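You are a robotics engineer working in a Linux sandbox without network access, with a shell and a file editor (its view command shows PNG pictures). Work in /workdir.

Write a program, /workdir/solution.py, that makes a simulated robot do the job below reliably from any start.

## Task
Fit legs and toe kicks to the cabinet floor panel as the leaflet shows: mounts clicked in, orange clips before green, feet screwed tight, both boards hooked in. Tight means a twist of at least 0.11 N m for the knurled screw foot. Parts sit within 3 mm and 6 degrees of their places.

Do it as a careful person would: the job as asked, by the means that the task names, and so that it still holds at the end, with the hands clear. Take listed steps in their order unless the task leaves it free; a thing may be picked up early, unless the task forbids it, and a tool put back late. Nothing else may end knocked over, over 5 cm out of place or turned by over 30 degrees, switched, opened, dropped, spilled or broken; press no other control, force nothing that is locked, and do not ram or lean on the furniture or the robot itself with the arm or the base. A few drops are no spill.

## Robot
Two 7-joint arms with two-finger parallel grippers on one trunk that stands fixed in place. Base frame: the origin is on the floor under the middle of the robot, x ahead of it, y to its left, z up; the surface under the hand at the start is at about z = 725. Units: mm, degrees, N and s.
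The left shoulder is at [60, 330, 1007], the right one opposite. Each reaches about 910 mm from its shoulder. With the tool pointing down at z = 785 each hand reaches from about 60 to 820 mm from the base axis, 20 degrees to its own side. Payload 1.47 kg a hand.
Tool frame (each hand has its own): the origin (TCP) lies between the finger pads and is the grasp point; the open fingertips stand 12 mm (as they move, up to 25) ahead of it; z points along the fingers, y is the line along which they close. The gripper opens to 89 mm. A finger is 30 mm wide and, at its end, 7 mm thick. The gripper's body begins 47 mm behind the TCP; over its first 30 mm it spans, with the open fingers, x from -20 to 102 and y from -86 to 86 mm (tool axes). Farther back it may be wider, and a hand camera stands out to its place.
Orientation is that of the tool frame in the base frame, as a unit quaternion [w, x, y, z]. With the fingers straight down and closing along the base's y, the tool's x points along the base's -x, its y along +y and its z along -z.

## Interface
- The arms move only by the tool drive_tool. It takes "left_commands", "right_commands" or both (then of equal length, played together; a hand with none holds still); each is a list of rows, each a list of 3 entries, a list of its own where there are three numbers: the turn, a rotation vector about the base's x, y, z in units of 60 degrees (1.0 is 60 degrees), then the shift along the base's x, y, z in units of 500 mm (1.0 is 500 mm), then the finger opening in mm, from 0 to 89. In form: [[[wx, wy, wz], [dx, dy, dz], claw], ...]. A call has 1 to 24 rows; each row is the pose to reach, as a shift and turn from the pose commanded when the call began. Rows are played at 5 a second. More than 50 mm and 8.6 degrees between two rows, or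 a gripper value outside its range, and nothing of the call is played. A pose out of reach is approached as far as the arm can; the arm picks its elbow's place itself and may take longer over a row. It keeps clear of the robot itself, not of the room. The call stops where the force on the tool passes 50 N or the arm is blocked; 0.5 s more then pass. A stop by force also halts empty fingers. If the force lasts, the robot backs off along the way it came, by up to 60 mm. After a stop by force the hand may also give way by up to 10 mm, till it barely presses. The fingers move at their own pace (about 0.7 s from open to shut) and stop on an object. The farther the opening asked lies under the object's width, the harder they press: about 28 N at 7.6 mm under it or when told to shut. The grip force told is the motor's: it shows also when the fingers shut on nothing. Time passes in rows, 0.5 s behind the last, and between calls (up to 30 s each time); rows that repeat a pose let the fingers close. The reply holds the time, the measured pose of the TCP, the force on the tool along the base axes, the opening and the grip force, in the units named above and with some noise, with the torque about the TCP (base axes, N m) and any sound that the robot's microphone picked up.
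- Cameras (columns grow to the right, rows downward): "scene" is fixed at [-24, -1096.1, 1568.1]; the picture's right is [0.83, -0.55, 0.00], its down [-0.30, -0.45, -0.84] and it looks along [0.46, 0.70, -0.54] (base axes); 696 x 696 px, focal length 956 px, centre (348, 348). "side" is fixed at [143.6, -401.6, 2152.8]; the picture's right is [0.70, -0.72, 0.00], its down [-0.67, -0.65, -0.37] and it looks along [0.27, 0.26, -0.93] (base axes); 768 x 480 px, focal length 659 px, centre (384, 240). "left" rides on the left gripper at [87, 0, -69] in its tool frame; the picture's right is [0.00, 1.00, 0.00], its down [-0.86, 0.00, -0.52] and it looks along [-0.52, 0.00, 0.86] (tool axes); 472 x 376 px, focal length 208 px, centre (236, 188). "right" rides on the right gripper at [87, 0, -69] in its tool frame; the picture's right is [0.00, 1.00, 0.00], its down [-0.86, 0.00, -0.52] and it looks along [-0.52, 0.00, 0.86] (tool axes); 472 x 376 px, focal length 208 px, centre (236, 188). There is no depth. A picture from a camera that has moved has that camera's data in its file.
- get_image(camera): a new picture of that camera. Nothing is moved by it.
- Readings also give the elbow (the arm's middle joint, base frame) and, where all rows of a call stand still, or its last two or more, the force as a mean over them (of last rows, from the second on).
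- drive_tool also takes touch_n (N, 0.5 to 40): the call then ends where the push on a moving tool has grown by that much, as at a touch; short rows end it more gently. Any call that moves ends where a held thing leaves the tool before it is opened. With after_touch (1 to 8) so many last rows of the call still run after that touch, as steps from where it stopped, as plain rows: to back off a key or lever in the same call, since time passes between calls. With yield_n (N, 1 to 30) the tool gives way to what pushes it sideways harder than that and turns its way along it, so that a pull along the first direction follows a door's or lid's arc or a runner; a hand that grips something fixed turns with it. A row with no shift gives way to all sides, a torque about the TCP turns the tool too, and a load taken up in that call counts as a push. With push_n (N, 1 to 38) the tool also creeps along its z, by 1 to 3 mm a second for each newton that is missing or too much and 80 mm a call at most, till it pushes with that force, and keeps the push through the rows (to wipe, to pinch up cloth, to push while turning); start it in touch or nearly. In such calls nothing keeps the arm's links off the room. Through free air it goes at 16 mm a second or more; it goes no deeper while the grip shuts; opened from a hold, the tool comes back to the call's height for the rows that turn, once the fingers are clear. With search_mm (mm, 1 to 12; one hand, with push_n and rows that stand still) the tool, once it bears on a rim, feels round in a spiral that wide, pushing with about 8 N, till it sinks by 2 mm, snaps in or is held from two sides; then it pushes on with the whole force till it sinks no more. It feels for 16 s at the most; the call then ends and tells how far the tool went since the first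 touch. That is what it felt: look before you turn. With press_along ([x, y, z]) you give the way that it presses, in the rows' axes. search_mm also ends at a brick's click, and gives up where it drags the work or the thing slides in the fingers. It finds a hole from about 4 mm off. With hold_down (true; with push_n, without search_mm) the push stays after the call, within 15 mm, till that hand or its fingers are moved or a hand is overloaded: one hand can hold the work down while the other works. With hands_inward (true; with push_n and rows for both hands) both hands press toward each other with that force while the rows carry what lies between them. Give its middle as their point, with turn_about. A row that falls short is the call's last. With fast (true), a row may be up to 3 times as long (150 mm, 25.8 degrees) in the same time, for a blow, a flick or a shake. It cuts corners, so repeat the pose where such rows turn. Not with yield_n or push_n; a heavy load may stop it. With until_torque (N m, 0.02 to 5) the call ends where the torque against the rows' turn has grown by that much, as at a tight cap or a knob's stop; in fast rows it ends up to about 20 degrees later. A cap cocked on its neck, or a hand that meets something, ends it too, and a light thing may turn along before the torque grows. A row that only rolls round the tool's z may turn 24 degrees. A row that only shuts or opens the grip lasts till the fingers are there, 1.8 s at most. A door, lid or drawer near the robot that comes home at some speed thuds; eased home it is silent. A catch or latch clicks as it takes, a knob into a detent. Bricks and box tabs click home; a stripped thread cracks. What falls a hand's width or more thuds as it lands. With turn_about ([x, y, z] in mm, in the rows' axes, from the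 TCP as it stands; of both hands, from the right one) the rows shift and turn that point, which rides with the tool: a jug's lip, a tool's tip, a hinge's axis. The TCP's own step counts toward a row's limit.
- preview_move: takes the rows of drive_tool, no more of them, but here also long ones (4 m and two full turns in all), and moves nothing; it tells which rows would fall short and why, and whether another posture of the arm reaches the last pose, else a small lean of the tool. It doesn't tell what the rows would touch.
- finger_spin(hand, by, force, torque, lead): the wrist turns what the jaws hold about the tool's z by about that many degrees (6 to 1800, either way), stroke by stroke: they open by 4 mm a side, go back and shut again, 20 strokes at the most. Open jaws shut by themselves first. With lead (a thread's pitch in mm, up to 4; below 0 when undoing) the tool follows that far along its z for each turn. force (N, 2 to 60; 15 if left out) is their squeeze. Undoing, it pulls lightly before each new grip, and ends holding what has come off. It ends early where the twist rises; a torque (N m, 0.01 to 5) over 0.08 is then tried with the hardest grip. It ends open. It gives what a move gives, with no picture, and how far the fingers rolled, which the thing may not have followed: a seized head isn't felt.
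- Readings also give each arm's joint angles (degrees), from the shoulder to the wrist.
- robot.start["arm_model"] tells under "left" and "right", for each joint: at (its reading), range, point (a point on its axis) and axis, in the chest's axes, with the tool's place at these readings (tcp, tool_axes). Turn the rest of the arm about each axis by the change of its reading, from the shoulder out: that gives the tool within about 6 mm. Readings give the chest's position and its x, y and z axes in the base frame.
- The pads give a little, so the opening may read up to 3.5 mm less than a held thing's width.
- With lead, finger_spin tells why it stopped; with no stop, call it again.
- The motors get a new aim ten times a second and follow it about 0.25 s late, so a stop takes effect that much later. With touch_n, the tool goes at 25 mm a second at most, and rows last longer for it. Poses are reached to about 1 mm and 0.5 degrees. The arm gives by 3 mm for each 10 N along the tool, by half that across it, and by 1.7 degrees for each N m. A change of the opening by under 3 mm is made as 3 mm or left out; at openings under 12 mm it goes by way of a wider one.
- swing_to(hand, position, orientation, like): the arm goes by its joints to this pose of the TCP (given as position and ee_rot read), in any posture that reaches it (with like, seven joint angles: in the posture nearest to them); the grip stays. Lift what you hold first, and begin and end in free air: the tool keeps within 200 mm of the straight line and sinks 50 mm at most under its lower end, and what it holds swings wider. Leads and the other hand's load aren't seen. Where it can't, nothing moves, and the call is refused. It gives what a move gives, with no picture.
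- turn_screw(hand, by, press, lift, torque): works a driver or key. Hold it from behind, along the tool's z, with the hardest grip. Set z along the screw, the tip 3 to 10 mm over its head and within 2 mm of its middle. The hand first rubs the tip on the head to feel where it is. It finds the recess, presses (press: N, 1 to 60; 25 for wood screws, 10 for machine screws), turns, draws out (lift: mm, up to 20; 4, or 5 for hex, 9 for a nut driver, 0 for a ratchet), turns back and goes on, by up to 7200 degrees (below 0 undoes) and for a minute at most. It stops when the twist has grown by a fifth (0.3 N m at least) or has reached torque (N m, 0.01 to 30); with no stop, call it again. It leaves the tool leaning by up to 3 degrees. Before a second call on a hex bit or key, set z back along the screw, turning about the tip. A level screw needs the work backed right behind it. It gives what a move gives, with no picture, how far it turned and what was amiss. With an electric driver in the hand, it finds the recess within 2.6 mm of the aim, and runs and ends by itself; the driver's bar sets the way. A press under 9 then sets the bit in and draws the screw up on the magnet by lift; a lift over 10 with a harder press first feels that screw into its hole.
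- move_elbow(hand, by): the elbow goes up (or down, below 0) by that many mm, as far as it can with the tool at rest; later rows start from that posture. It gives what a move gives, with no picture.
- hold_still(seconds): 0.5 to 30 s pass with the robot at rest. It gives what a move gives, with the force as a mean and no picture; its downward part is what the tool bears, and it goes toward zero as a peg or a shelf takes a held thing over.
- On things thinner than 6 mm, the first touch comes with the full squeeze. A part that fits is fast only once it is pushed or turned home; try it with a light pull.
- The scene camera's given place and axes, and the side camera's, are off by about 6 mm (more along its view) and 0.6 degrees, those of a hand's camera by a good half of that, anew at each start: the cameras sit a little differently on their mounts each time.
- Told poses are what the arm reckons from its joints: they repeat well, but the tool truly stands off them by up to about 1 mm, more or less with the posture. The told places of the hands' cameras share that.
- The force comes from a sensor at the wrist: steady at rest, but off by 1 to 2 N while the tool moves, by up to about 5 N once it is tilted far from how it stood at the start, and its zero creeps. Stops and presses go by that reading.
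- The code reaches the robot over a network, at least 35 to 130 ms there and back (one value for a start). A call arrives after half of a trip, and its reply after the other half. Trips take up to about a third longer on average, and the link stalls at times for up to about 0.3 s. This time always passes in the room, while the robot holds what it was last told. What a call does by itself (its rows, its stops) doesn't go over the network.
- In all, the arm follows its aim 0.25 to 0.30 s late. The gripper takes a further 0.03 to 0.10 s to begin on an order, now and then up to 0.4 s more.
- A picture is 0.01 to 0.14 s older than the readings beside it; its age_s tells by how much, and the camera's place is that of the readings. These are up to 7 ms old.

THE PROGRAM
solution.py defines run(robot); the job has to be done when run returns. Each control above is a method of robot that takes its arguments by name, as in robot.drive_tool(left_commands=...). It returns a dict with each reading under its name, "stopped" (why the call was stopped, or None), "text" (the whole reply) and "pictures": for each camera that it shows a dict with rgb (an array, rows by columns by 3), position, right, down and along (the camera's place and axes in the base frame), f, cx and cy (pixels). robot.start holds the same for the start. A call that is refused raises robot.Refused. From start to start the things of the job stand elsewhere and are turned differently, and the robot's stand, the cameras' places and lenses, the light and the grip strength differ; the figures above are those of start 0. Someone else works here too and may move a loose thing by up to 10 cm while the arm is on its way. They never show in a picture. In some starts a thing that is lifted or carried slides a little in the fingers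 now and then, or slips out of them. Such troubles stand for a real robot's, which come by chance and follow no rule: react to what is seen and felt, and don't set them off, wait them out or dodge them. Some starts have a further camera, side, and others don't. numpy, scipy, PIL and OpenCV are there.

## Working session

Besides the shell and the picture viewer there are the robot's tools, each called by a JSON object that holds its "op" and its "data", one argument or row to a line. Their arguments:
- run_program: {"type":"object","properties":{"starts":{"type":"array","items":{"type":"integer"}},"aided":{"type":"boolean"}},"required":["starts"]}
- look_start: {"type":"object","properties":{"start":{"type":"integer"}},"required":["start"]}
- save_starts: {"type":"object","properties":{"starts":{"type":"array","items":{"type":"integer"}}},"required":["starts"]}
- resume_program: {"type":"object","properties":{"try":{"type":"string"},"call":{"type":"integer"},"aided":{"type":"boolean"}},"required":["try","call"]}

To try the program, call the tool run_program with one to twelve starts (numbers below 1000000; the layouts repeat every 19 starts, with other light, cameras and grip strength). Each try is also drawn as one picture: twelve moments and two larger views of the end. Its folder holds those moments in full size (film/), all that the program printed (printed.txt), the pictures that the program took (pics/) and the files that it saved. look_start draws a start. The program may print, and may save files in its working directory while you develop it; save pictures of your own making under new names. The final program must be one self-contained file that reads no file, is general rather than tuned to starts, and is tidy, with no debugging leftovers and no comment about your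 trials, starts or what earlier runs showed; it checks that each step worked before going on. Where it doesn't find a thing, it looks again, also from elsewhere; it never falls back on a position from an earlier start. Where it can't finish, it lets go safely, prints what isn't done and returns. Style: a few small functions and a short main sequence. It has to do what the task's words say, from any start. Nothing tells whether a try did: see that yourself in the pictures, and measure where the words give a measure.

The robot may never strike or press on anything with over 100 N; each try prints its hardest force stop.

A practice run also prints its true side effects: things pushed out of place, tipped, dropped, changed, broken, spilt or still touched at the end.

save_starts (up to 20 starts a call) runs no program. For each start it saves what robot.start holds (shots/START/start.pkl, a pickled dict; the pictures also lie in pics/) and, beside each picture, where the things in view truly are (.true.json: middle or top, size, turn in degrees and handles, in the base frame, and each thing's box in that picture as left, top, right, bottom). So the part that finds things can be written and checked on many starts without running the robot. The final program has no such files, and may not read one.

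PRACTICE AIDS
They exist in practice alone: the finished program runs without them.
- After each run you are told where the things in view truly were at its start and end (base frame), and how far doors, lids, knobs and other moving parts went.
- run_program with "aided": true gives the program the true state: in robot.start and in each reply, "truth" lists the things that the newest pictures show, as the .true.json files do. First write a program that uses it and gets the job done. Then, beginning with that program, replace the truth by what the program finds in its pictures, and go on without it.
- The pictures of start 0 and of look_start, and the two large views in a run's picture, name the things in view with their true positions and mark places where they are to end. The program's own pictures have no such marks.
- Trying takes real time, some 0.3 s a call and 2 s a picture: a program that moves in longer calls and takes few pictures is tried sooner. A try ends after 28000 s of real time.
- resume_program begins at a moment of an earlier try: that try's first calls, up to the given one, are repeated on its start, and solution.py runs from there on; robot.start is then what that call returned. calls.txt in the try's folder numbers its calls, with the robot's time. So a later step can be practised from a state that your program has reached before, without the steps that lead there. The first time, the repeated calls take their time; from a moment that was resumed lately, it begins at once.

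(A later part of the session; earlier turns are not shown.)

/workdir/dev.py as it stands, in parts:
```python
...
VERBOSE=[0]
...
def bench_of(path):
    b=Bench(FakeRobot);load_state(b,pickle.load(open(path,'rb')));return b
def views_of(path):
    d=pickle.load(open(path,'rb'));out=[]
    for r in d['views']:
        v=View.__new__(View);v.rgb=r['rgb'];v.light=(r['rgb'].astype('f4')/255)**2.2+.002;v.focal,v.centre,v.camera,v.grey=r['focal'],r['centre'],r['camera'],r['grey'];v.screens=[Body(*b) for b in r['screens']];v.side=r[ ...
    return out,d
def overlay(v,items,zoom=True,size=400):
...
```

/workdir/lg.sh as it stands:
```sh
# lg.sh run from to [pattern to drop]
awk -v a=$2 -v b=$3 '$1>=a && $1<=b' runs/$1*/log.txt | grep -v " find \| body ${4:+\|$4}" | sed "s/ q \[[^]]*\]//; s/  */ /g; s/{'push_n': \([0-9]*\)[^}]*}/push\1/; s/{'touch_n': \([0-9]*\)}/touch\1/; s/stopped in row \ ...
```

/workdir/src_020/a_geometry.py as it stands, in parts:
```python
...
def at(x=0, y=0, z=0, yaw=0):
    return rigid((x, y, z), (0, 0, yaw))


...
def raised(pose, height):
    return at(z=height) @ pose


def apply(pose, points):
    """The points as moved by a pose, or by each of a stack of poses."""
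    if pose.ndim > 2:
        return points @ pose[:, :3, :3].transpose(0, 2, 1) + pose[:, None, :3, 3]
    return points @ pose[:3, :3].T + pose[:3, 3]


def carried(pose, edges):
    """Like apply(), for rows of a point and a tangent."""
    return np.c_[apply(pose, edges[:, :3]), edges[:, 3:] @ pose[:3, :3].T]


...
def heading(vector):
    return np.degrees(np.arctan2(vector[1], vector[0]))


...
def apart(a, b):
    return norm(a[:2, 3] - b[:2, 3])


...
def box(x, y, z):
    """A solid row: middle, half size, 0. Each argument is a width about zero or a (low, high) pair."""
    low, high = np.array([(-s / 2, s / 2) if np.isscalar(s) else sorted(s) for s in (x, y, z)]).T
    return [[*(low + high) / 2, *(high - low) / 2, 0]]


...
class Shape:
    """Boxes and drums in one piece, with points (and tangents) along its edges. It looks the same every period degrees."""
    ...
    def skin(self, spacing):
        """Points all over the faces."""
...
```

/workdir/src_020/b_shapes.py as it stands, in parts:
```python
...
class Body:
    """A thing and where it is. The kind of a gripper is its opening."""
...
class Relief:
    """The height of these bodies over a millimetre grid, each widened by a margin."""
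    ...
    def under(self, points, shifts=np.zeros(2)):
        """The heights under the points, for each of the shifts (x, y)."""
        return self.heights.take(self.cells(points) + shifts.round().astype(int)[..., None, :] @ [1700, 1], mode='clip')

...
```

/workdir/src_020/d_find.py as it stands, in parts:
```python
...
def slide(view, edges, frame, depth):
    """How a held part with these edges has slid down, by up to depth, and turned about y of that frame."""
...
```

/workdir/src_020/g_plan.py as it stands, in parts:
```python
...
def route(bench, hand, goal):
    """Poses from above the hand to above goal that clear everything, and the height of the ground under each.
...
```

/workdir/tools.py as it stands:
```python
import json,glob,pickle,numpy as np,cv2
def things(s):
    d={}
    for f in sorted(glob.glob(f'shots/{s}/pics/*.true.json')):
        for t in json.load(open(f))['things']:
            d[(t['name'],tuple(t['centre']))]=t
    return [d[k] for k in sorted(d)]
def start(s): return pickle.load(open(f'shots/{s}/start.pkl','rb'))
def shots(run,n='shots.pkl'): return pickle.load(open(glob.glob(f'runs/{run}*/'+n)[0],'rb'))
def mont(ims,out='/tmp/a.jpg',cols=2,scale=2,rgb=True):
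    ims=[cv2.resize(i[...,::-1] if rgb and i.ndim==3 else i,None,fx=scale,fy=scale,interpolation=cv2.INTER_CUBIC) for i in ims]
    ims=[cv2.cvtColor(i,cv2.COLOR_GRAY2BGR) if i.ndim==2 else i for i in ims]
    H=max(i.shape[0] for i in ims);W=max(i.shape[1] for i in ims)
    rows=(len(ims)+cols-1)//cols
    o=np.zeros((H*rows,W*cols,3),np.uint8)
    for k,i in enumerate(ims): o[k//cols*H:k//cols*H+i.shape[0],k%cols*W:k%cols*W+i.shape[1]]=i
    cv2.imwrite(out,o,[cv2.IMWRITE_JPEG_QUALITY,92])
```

View /workdir/runs/020_start85/film.png

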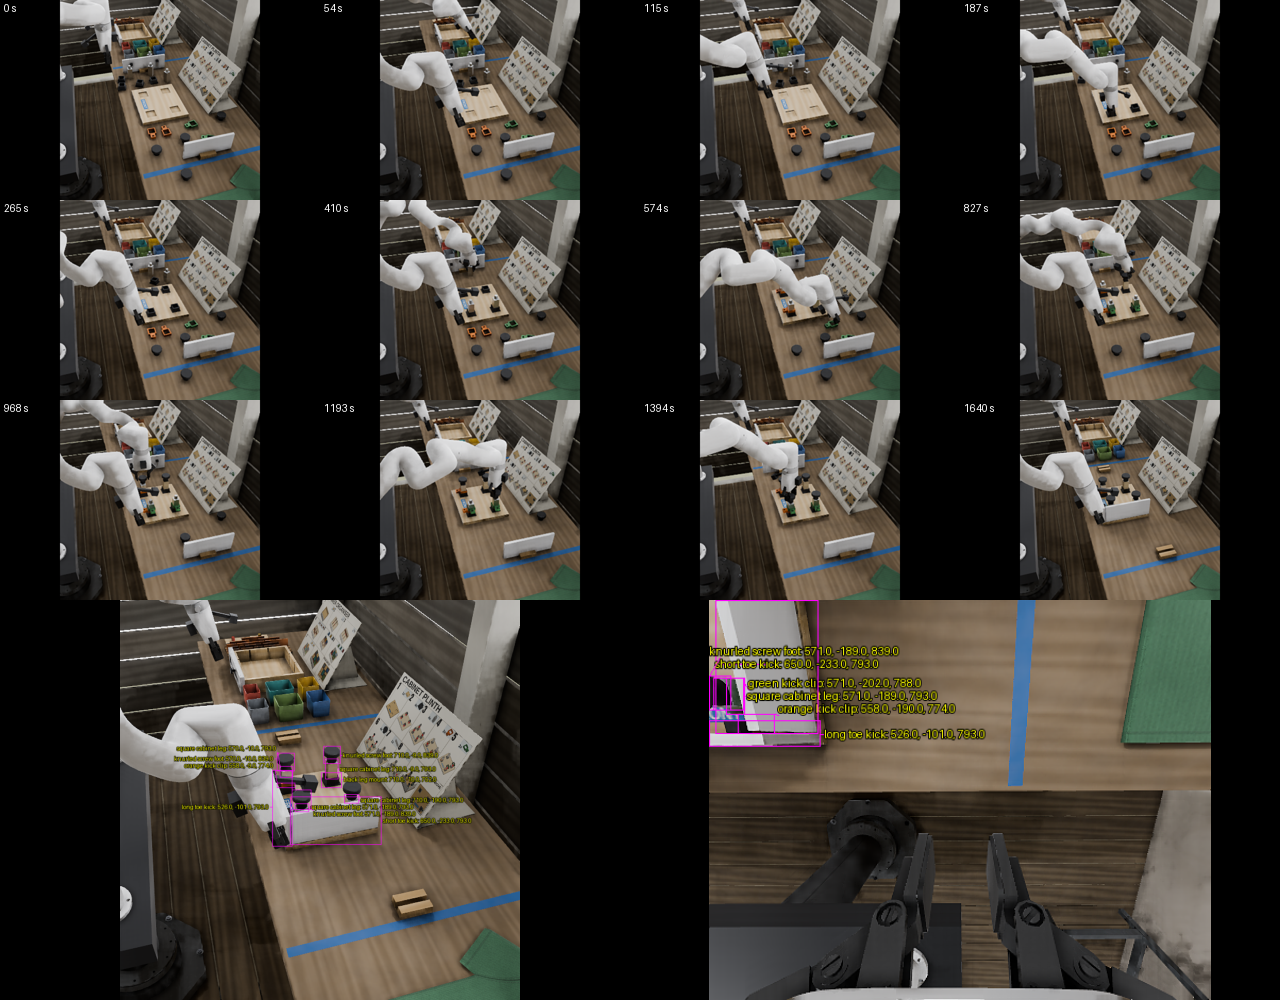

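```bash
cd /workdir && grep "MOVE\|PECK\|AFTER" runs/020_start86/log.txt | cut -c1-130 | tail -22; sh lg.sh 020_start86 725 775 "around\|slide\|host\|route" | cut -c1-140
```

```text
 444  708.4 MOVE 7 leg [803.7 159.2 725.   39.6   0. ] left 20 30 90 3.9
 465  741.1 PECK leg 0 IN 0.2 [ 0.18  0.52  0.17 -0.05  0.03] left 20
 470  745.9 AFTER leg [ 0.25 -0.14  0.    0.    0.   -0.22] [0.79 0.9  0.24]
 473  752.7 MOVE 8 orange clip [ 690.7 -332.9  725.   171.7    0. ] right 0 40 0 2.1
 498  791.8 PECK orange clip 0 IN -0.0 [ 0.82 -0.68 -0.01  0.31  0.31] right 0
 503  796.9 AFTER orange clip [-0.13 -0.64  0.    0.    0.    0.74] [0.79 0.76 1.57]
 504  796.9 MOVE 9 orange clip [ 581.4 -580.1  725.  -174.6    0. ] right 0 40 0 2.1
 532  838.7 PECK orange clip 0 IN 0.4 [ 1.24 -0.04  0.09 -0.06  0.36] right 0
 537  843.7 AFTER orange clip [-0.62  0.34  0.    0.    0.   -0.83] [0.71 0.87 1.65]
 538  843.7 MOVE 10 green clip [ 749.9 -534.2  725.  -124.6    0. ] right 20 40 0 4.6
 563  883.5 PECK green clip 0 IN 0.0 [ 0.57  1.12 -0.17 -0.17 -0.15] right 20
 568  888.5 AFTER green clip [ 0.24 -0.63  0.    0.    0.    2.4 ] [0.65 0.8  1.19]
 569  888.5 MOVE 11 green clip [ 762.3 -459.   725.    11.6    0. ] right 50 64.6 None 9.2
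 604  939.8 MOVE 11 green clip [460.2 160.3 725.  180.    0. ] right 0 40 0 1.0
 632  981.2 PECK green clip 0 IN -0.2 [ 0.56  0.5   0.08 -0.19  0.21] right 0
 637  986.0 AFTER green clip [0.38 0.23 0.   0.   0.   0.08] [0.87 0.84 0.74]
 638  986.0 MOVE 12 foot [ 464.9 -357.3  725.    -0.     0. ] right 0 47 30 0.0
 662 1024.7 PECK foot 0 IN -0.4 [0.2  0.52 0.05 0.15 0.03] right 0
 667 1029.1 AFTER foot [ 1.48  0.78  0.    0.    0.   -0.  ] [0.83 0.69 1.49]
 735 1203.2 MOVE 13 foot [ 562.5 -369.6  725.     0.     0. ] right 0 47 30 0.0
 759 1235.8 PECK foot 0 IN -4.3 [ 0.44  0.38  0.03 -0.1   0.21] right 0
 764 1239.8 AFTER foot [0.17 1.03 0.   0.   0.   0.  ] [0.3  0.34 0.19]
 725 1184.8 . l 20 {'until_torque': 0.17} [661.2 -9. 863.6] F [-1.6 0.3 0.3] T [-0.06 -0.29 -0.02] o 48.7 STOP15: the torque grew by the amo
 726 1185.9 . l 1 [661.2 -9. 863.6] F [-1.7 0.4 0.1] T [-0.08 -0.29 -0.02] o 57.7 
 727 1186.9 . l 2 {'fast': True} [660.5 -9.1 863.7] F [-2.1 0.7 0.4] T [-0.12 -0.35 -0.02] o 57.7 
 727 1186.9 STROKE 27 2155 True True
 728 1188.5 . l 1 [660.6 -8.7 863.7] F [-1.5 0.4 0.4] T [-0.08 -0.28 -0.02] o 49.3 
 729 1189.6 . l 20 {'until_torque': 0.17} [660.6 -8.7 863.7] F [-1.5 0.7 0.1] T [-0.07 -0.28 -0.02] o 49.3 STOP3: the torque grew by the amo
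 730 1191.2 . l 1 [660.6 -8.7 863.7] F [-1.5 0.5 0.2] T [-0.09 -0.28 -0.02] o 56.8 
 731 1192.0 . l 1 {'fast': True} [660.5 -8.8 863.7] F [-1.6 0.5 -0.1] T [-0.08 -0.29 -0.02] o 56.8 
 731 1192.0 STROKE 2 2157 True True
 732 1193.0 . l 2 [660.5 -9.3 901.2] F [-1.5 0.6 0.1] T [-0.1 -0.25 -0.01] o 56.8 
 733 1202.3 . l 15 [451. 461.3 1000.6] F [-1.7 0.5 0.2] T [-0.06 -0.3 -0.02] o 56.8 
 734 1203.2 . l 0 swing [451.1 461.3 1000.6] F [-1.7 0.5 0.] T [-0.06 -0.31 -0.02] o 56.8 
 735 1203.2 MOVE 13 foot [562.5 -369.6 725. 0. 0.] right 0 47 30 0.0
 736 1206.2 . r 5 [562.8 -369. 901.1] F [-0.3 -0.3 -0.6] T [0.04 -0.02 -0.03] o 57.1 
 739 1208.2 . r 1 [562. -370.6 900.9] F [-0.3 -0.2 -0.7] T [0.04 -0.01 -0.03] o 57.1 
 740 1212.2 . r 17 touch5 [561.6 -370. 815.9] F [-0.4 -0.2 -0.6] T [0.03 -0.04 -0.03] o 57.1 
 743 1214.3 . r 1 [563.3 -370.6 816.2] F [-0.4 -0.4 -0.6] T [0.07 -0.04 -0.02] o 57.1 
 744 1216.9 . r 10 touch5 [563.9 -370.7 768.8] F [-0.3 -0.4 -0.6] T [0.06 -0.02 -0.03] o 57.1 
 745 1218.5 . r 1 [563.9 -370.7 769.1] F [-0.4 -0.5 -0.4] T [0.07 -0.03 -0.02] o 49.3 
 745 1218.5 picked [0.23 -0.32 0.05 -0.11 0. -0.]
 747 1219.6 hold [0.23 -0.02 0. 0.01 -0.04 -0.] 74
 748 1221.4 . r 1 [563.5 -370.8 781.] F [-0.4 -0.2 -1.1] T [0.04 -0.04 -0.03] o 49.3 
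 749 1223.1 . r 5 [592. -287.7 785.4] F [-0.3 -0.7 -1.6] T [0.11 -0.01 -0.03] o 49.3 
 752 1228.2 . r 16 [576.7 5.5 851.7] F [-0.5 -0.4 -1.2] T [0.06 -0.05 -0.04] o 49.3 
 755 1231.0 . r 5 [521.6 -9.3 895.] F [-0.4 -0.3 -1.] T [0.03 -0.02 -0.02] o 49.3 
 757 1232.1 panel [-1.47 -0.12 -0.51 0.08 0.07 -0.07] 126 0.91
 758 1233.2 . r 1 [520.8 -9.7 895.9] F [-0.3 -0.3 -0.9] T [0.03 -0.02 -0.02] o 49.3 
 759 1235.8 . r 10 touch10 [521.4 -10.1 871.8] F [-0.4 -0.1 -0.8] T [0.03 -0.03 -0.02] o 49.3 
 759 1235.8 PECK foot 0 IN -4.3 [0.44 0.38 0.03 -0.1 0.21] right 0
 760 1236.9 . r 1 [521.4 -10.1 872.] F [-0.4 -0.2 -0.6] T [0.02 -0.02 -0.02] o 57.1 
 761 1237.7 . r 0 swing [521.4 -10.1 876.4] F [-0.3 -0.2 -0.8] T [0.05 -0.03 -0.02] o 57.1 
 762 1238.8 . r 2 [521.6 -10.3 911.9] F [-0.1 -0.6 -0.4] T [0.11 0. -0.02] o 56.8 
 764 1239.8 panel [0.16 0.33 -0.19 0.11 -0.16 0.08] 136 0.88
 764 1239.8 AFTER foot [0.17 1.03 0. 0. 0. 0.] [0.3 0.34 0.19]
 765 1244.3 . r 12 [450.4 -461.1 999.5] F [-0.4 -0.3 -0.7] T [0.06 -0.06 -0.02] o 57.1 
 766 1246.1 . r 0 swing [450.3 -461.2 999.5] F [-0.5 -0.3 -0.6] T [0.06 -0.05 -0.01] o 57.1 
 767 1246.1 SWEEP left 0 240 0
 768 1251.1 . l 13 [519.1 -8.5 912.] F [-1.6 0.4 0.1] T [-0.07 -0.29 -0.02] o 56.8 
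 770 1252.2 panel [1.14 -0.52 0.04 -0.18 -0.08 -0.02] 158 0.92
 771 1253.3 . l 1 [520.7 -9.1 912.1] F [-1.6 0.5 0.1] T [-0.08 -0.3 -0.02] o 56.8 
 772 1255.5 . l 8 touch5 [521. -9.4 875.4] F [-1.4 0.3 0.2] T [-0.04 -0.26 -0.02] o 56.8 
 773 1257.0 . l 1 [521.2 -9.3 875.7] F [-1.7 0.4 0.2] T [-0.06 -0.3 -0.03] o 0.0 
 773 1257.0 MISHAP the part is not in the fingers
 775 1259.1 . l 1 [521.1 -9.3 875.7] F [-1.7 0.5 0.3] T [-0.07 -0.3 -0.02] o 10.1 
```

View /workdir/runs/020_start86/film.png

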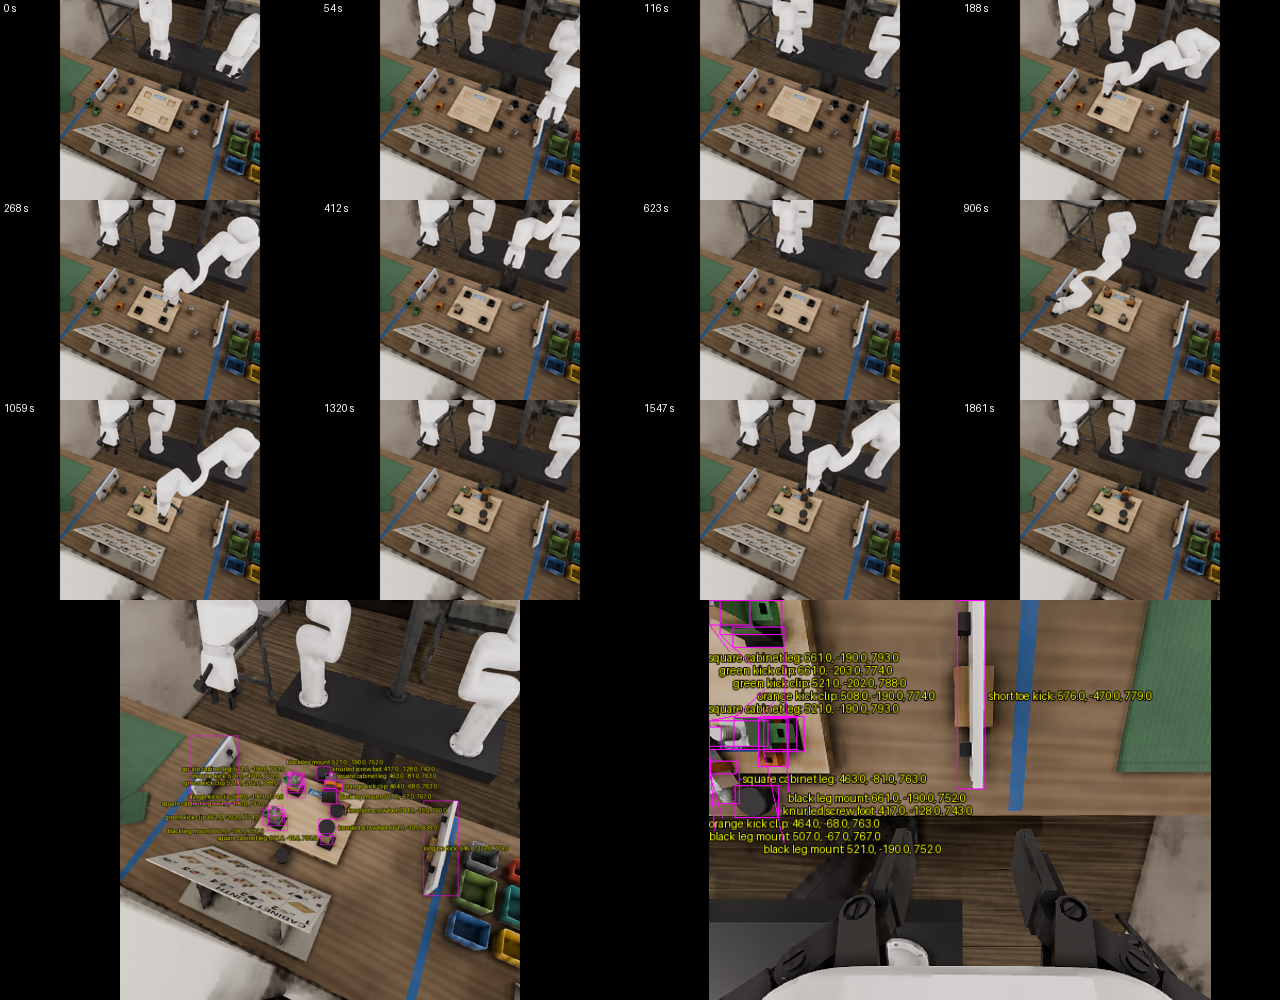

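```bash
cd /workdir && sh lg.sh 020_start86 569 668 "around\|slide\|host" | cut -c1-170 | grep -v "touch5" | head -90; cat v1.py; ls runs/020_start86/pics | wc -l
```

```text
 569 888.5 MOVE 11 green clip [762.3 -459. 725. 11.6 0.] right 50 64.6 None 9.2
 570 896.0 . r 26 [723.8 -403.6 883.9] F [0.8 0.2 -1.4] T [-0.2 0.06 -0.12] o 73.9 
 571 897.8 . r 26 [774.3 -450.4 884.1] F [0.1 -0.2 -1.] T [-0.1 0.02 -0.04] o 73.9 
 574 900.6 . r 1 [773.4 -453.4 883.9] F [0.4 0.2 -0.8] T [-0.11 0.05 -0.07] o 73.9 
 578 907.8 . r 1 [773.6 -451. 776.2] F [0.1 -0.1 -0.9] T [-0.09 0.01 -0.04] o 73.9 
 580 911.0 . r 1 [773.2 -451.1 752.1] F [0.4 0.1 -1.] T [-0.11 0.04 -0.08] o 64.4 
 580 911.0 picked [-0.12 0.39 0.17 0.12 0.03 -0.11]
 582 912.1 hold [0.01 0.5 0. 0.03 0.03 -0.] 184
 583 913.7 . r 1 [773.3 -451. 763.6] F [0. -0.3 -1.2] T [-0.11 0. -0.03] o 64.4 
 583 913.7 route 1033.0 [12, 16, 22, 31] [[774, -451, 39], [763, -396, 39], [783, -294, 66], [798, -185, 81], [805, -73, 84], [800, 35, 98], [775, 130
 584 915.6 . r 6 [774.8 -339.6 767.5] F [0.4 -0.3 -1.2] T [-0.09 0. -0.07] o 64.4 
 587 918.3 . r 4 [785.8 -278. 797.6] F [0.1 -0.2 -0.9] T [-0.05 -0.02 -0.04] o 64.4 
 590 921.1 . r 5 [797.8 -184.7 806.5] F [0.4 -0.1 -1.2] T [-0.05 -0.04 -0.03] o 64.4 
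 593 924.8 . r 7 [806. -41.4 823.1] F [0.2 -0.2 -0.8] T [0.01 -0.03 -0.02] o 64.4 
 596 931.7 . r 28 [497.7 221.8 764.] F [-0.1 -0.4 -1.8] T [0.19 0.01 -0.02] o 64.4 pop
 597 933.1 . r 28 [447. 156. 764.7] F [0.1 -0.2 -0.9] T [0.11 0.04 -0.01] o 64.4 
 600 935.9 . r 5 touch4 [447.9 156.7 751.5] F [-0.3 -0.2 -0.4] T [0.12 -0.01 -0.06] o 64.4 STOP5: touch
 600 935.9 SETDOWN -0.6 0
 601 936.9 . r 1 [447.8 156.7 751.4] F [-0.4 -0.2 -0.7] T [0.1 -0.02 -0.06] o 73.6 
 602 937.8 . r 0 swing [447.9 156.6 755.8] F [-0.2 -0.2 -0.8] T [0.11 -0.01 -0.05] o 73.6 
 603 939.8 . r 7 [447.7 157. 884.2] F [-0.4 -0.1 -0.3] T [0.05 -0.03 -0.07] o 73.6 
 604 939.8 MOVE 11 green clip [460.2 160.3 725. 180. 0.] right 0 40 0 1.0
 605 941.5 . r 1 [447.8 157.1 887.1] F [-0.4 -0.1 -1.] T [0.11 -0.02 -0.06] o 49.6 
 606 946.0 . r 15 [459.9 160.1 883.9] F [0. -0.2 -1.1] T [0.02 0.01 -0.01] o 49.6 
 609 948.1 . r 1 [460.8 160.6 884.] F [-0.1 -0.1 -1.1] T [0.03 -0.01 -0.02] o 49.6 
 613 955.1 . r 1 [460.9 160.7 778.8] F [-0.1 -0.2 -0.8] T [0.05 0.01 -0.02] o 49.6 
 615 958.3 . r 1 [460.8 160.7 754.8] F [-0.1 -0.2 -0.9] T [0.05 0.02 -0.02] o 40.0 
 615 958.3 picked [0.11 0.07 0.19 0.11 0.11 0.04]
 617 959.5 hold [0.05 0.02 -0. -0.01 -0.02 0.01] 196
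 618 961.4 . r 1 [460.4 160.5 766.4] F [0. -0.2 -1.2] T [0.05 0.01 -0.02] o 40.0 
 618 961.4 route 578.0 [50, 58, 65] [[461, 161, 42], [484, 159, 42], [514, 126, 42], [535, 112, 42], [538, 115, 42], [517, 124, 42], [479, 121, 42], [
 619 964.5 . r 12 [444.5 88.3 778.7] F [0. -0.3 -1.1] T [0.05 0.01 -0.02] o 40.0 
 622 967.4 . r 5 [439.9 0.5 825.1] F [-0.6 -0.1 -1.] T [0.02 -0.01 -0.02] o 40.0 
 625 970.7 . r 7 [475.2 -109.7 837.1] F [-0.1 -0.4 -1.2] T [0.06 0.01 -0.02] o 40.0 
 627 971.8 SLID [-0.01 -0.06 -0.89 -0. -0.08 0.]
 628 973.8 . r 6 [520.3 -189.5 865.4] F [-0.2 -0.4 -1.3] T [0.06 -0.01 -0.02] o 40.0 
 630 974.9 panel [0.44 -0.13 0.58 0.17 0.17 -0.11] 95 0.8
 631 976.0 . r 1 [520.4 -190.4 865.3] F [-0.1 -0.2 -1.1] T [0.04 0.01 -0.02] o 40.0 
 632 981.2 . r 23 touch10 [520.9 -189.7 811.5] F [-2. -0.9 5.5] T [-0.01 0.19 -0.01] o 40.0 
 632 981.2 PECK green clip 0 IN -0.2 [0.56 0.5 0.08 -0.19 0.21] right 0
 633 982.7 . r 1 [520.8 -189.7 811.5] F [-0.1 -0.2 -1.] T [0.03 0. -0.01] o 50.1 
 634 983.5 . r 0 swing [521. -189.7 815.7] F [-0.1 -0.2 -1.4] T [0.03 0.01 -0.01] o 50.1 
 635 984.9 . r 4 [520.6 -189.3 883.5] F [-0.4 -0.2 -1.3] T [0.03 -0.04 -0.01] o 50.1 
 637 986.0 panel [0.04 0.12 0.47 0.22 0.23 0.06] 104 0.84
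 637 986.0 AFTER green clip [0.38 0.23 0. 0. 0. 0.08] [0.87 0.84 0.74]
 638 986.0 MOVE 12 foot [464.9 -357.3 725. -0. 0.] right 0 47 30 0.0
 639 995.5 . r 12 [464.8 -358.1 883.1] F [-0.1 -0.2 -1.2] T [0.03 0.02 -0.03] o 56.8 
 642 997.5 . r 1 [465. -357.7 883.3] F [-0.1 -0.1 -1.2] T [0.01 0.02 -0.03] o 56.8 
 646 1003.0 . r 1 [465.9 -357.9 815.8] F [-0.2 -0.3 -1.] T [0.06 -0.03 -0.02] o 56.8 
 648 1007.2 . r 1 [466.9 -357.7 769.1] F [-0.1 -0.3 -0.9] T [0.04 0.02 -0.02] o 48.4 
 648 1007.2 picked [0.45 0.14 0.05 0. 0.11 -0.12]
 650 1008.3 hold [0.38 0.14 0. -0.01 0.01 0.] 80
 651 1010.0 . r 1 [466.3 -357.7 780.8] F [-0.1 -0.4 -1.6] T [0.05 0.01 -0.03] o 48.4 
 651 1010.0 route 506.0 [25, 63] [[466, -358, 56], [472, -362, 56], [509, -326, 64], [551, -297, 62], [585, -274, 74], [599, -255, 74], [593, -231, 74
 652 1012.2 . r 7 [567.9 -285.8 787.5] F [-0.1 -0.4 -1.5] T [0.06 -0.01 -0.03] o 48.4 
 655 1016.8 . r 13 [618.4 -69.3 848.6] F [0.5 -0.2 -1.3] T [0.02 0.06 -0.03] o 48.4 
 658 1019.8 . r 5 [661.6 -9.9 895.7] F [-0.2 -0.3 -1.7] T [0.05 0. -0.01] o 48.4 
 660 1020.9 panel [-0.6 -0.19 -0.53 0.15 0.05 0.04] 138 0.99
 661 1022.0 . r 1 [661.7 -10. 895.7] F [-0.2 -0.3 -1.5] T [0.05 -0.01 0.] o 48.4 
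 662 1024.7 . r 10 touch10 [661.5 -10.1 875.7] F [-0.1 -0.4 3.] T [-0.04 -0.01 -0.02] o 48.4 
 662 1024.7 PECK foot 0 IN -0.4 [0.2 0.52 0.05 0.15 0.03] right 0
 663 1026.1 . r 1 [661.4 -10.1 875.7] F [0. -0.4 -0.9] T [0.07 0. -0.02] o 57.1 
 664 1026.9 . r 0 swing [661.4 -9.8 880.1] F [0. -0.3 -1.1] T [0.05 0.01 -0.03] o 57.1 
 665 1028.0 . r 2 [661.3 -10.3 911.4] F [-0.2 -0.4 -1.3] T [0.05 -0.02 -0.03] o 57.1 
 667 1029.1 panel [0.09 0.08 -0.74 -0.03 0.14 0.] 171 0.89
 667 1029.1 AFTER foot [1.48 0.78 0. 0. 0. -0.] [0.83 0.69 1.49]
 668 1032.8 . r 13 [449.6 -462.7 999.8] F [0. -0.3 -1.1] T [0.04 -0.03 -0.02] o 57.1 
from dev import *
# v1.py run n n n: pictures at insertion with the model laid over
run=glob.glob(f'runs/{sys.argv[1]}*')[0];ims=[]
for n in sys.argv[2:]:
    V,d=views_of(glob.glob(f'{run}/*[a-z]{int(n):04d}.pkl')[0] if 0 else [f for f in glob.glob(f'{run}/*{int(n):04d}.pkl') if 'state' not in f][0]);v=V[0]
    items=[]
    if len(v.screens)>1:
        e=v.screens[1].edges;items.append((e[v.sees(e[:,:3])],(0,255,0)))
    if 'part' in d: b=Body(*d['part']);items.append((rim(b),(0,255,0)))
    ims.append(overlay(v,items,zoom=bool(items) and 'part' not in d,size=int(__import__("os").environ.get("SZ",400))))
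mont(ims,cols=3,scale=1)
554
```

```bash
cd /workdir && grep "^ 583\|^ 59[0-7] " runs/020_start86/log.txt | grep -v slide | cut -c1-330; sed -n '596,597p' runs/020_start86/calls.txt | cut -c1-300; python3 - <<'E'
from dev import *
V,d=views_of('runs/020_start86/held0595.pkl');P=d['pose'];print(P.round(2))
V2,d2=views_of('runs/020_start86/held0599.pkl');print(d2['pose'].round(2))
m=start(0)['arm_model']['right'];print({k:np.round(v,1).tolist() for k,v in m.items()})
mont([V[0].rgb,V2[0].rgb],cols=2,scale=1.5)
E
```

```text
 583  913.7    . r 1  [ 773.3 -451.   763.6] F [ 0.  -0.3 -1.2] T [-0.11  0.   -0.03] o 64.4 q [ 35  88 -70  63  27  51  80]  
 583  913.7 route 1033.0 [12, 16, 22, 31] [[774, -451, 39], [763, -396, 39], [783, -294, 66], [798, -185, 81], [805, -73, 84], [800, 35, 98], [775, 130, 41], [718, 200, 39], [623, 232, 39], [492, 221, 39], [447, 156, 39]]
 590  921.1    . r 5  [ 797.8 -184.7  806.5] F [ 0.4 -0.1 -1.2] T [-0.05 -0.04 -0.03] o 64.4 q [ 58  78 -62  78  26  26  57]  
 593  924.8    . r 7  [806.  -41.4 823.1] F [ 0.2 -0.2 -0.8] T [ 0.01 -0.03 -0.02] o 64.4 q [ 56  72 -50  73  25  12  36]  
 596  931.7    . r 28  [497.7 221.8 764. ] F [-0.1 -0.4 -1.8] T [ 0.19  0.01 -0.02] o 64.4 q [  3  69  52  98 -17   2 -54]  pop
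 597  933.1    . r 28  [447.  156.  764.7] F [ 0.1 -0.2 -0.9] T [ 0.11  0.04 -0.01] o 64.4 q [ -8  63  53 118 -19  -5 -55]  
596 931.7 s drive_tool
597 933.1 s drive_tool
[[  0.63  -0.16   0.76 806.  ]
 [ -0.11  -0.99  -0.12 -41.7 ]
 [  0.77  -0.01  -0.64 823.1 ]
 [  0.     0.     0.     1.  ]]
[[  0.     1.    -0.   447.4 ]
 [  0.65  -0.     0.76 156.  ]
 [  0.76  -0.    -0.65 764.3 ]
 [  0.     0.     0.     1.  ]]Traceback (most recent call last):
  File "<stdin>", line 4, in <module>
    return _wrapfunc(a, 'round', decimals=decimals, out=out)
    return _wrapit(obj, method, *args, **kwds)
    result = getattr(arr, method)(*args, **kwds)
numpy._core._exceptions._UFuncOutputCastingError: Cannot cast ufunc 'multiply' output from dtype('float64') to dtype('bool') with casting rule 'same_kind'
```

```bash
cd /workdir && cat > t18.py <<'E'
from dev import *
b=bench_of('runs/020_start86/state0568.pkl');h=b.hands[1]
_,d=views_of('runs/020_start86/held0595.pkl');_,d2=views_of('runs/020_start86/held0599.pkl')
h.held=Body(*d['held']);h.reply=dict(h.reply,right_opening=64);_,d0=views_of('runs/020_start86/hold0582.pkl');h.aim=d0['pose']
b.loose=[p for p in b.loose if apart(p.pose,h.aim)>40]
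poses,g=route(b,h,raised(d2['pose'],-12))
link=Shape(box((-126,-26),130,(-400,-222))+box((-101,-51),130,(-222,-197)),1000).skin(10);R=Relief(b.bodies,1)
print([(*P[:2,3].round(),round((apply(P,link)[:,2]-R.under(apply(P,link))).min())) for P in poses[30::3]])
E
python3 t18.py
cat > v2.py <<'E'
from dev import *
# v2.py run:n ... held pictures with marks (red: as before, green: after slide)
ims=[]
for a in sys.argv[1:]:
    r,n=a.split(':');V,d=views_of(f'runs/{r[:3]}_start{r[4:]}/held{int(n):04d}.pkl');v=V[0]
    P=d['pose']@d['held'][1];M=carried(P,d['marks']);part=Body(d['held'][0],P)
    frame=at(*apply(d['pose'],np.array([0,0,12])),heading(d['pose'][:3,1])-90)
    VERBOSE[0]=1;S=slide(v,M,frame,part.skin(20)[:,2].max()-frame[2,3]+18)
    ims.append(overlay(v,[(M,(255,0,0)),(carried(S,M),(0,255,0))],size=480))
mont(ims,cols=3,scale=1)
E
python3 v2.py 020_87:308 020_87:311 020_92:250 020_89:235 020_88:283 020_88:335
```

```text
[(804.0, -31.0, 56), (801.0, 12.0, 57), (794.0, 54.0, 37), (781.0, 97.0, 18), (762.0, 137.0, -9), (737.0, 174.0, -3), (705.0, 206.0, -3), (668.0, 231.0, -9), (625.0, 247.0, -9), (578.0, 254.0, -15), (527.0, 250.0, -28), (473.0, 236.0, -28), (462.0, 203.0, -25), (451.0, 168.0, 13)]
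slide [  4.     2.   -10.59] 0.64 0.51 !!
slide [-0. -6.  0.] 0.68 0.63 !!
slide [  4.     0.   -10.59] 0.65 0.5 !!
slide [  4.    -1.   -10.61] 0.57 0.41 !!
slide [ 2.   -7.    3.78] 0.4 0.29 !!
slide [-2.   -1.    4.33] 0.53 0.47 !!
```

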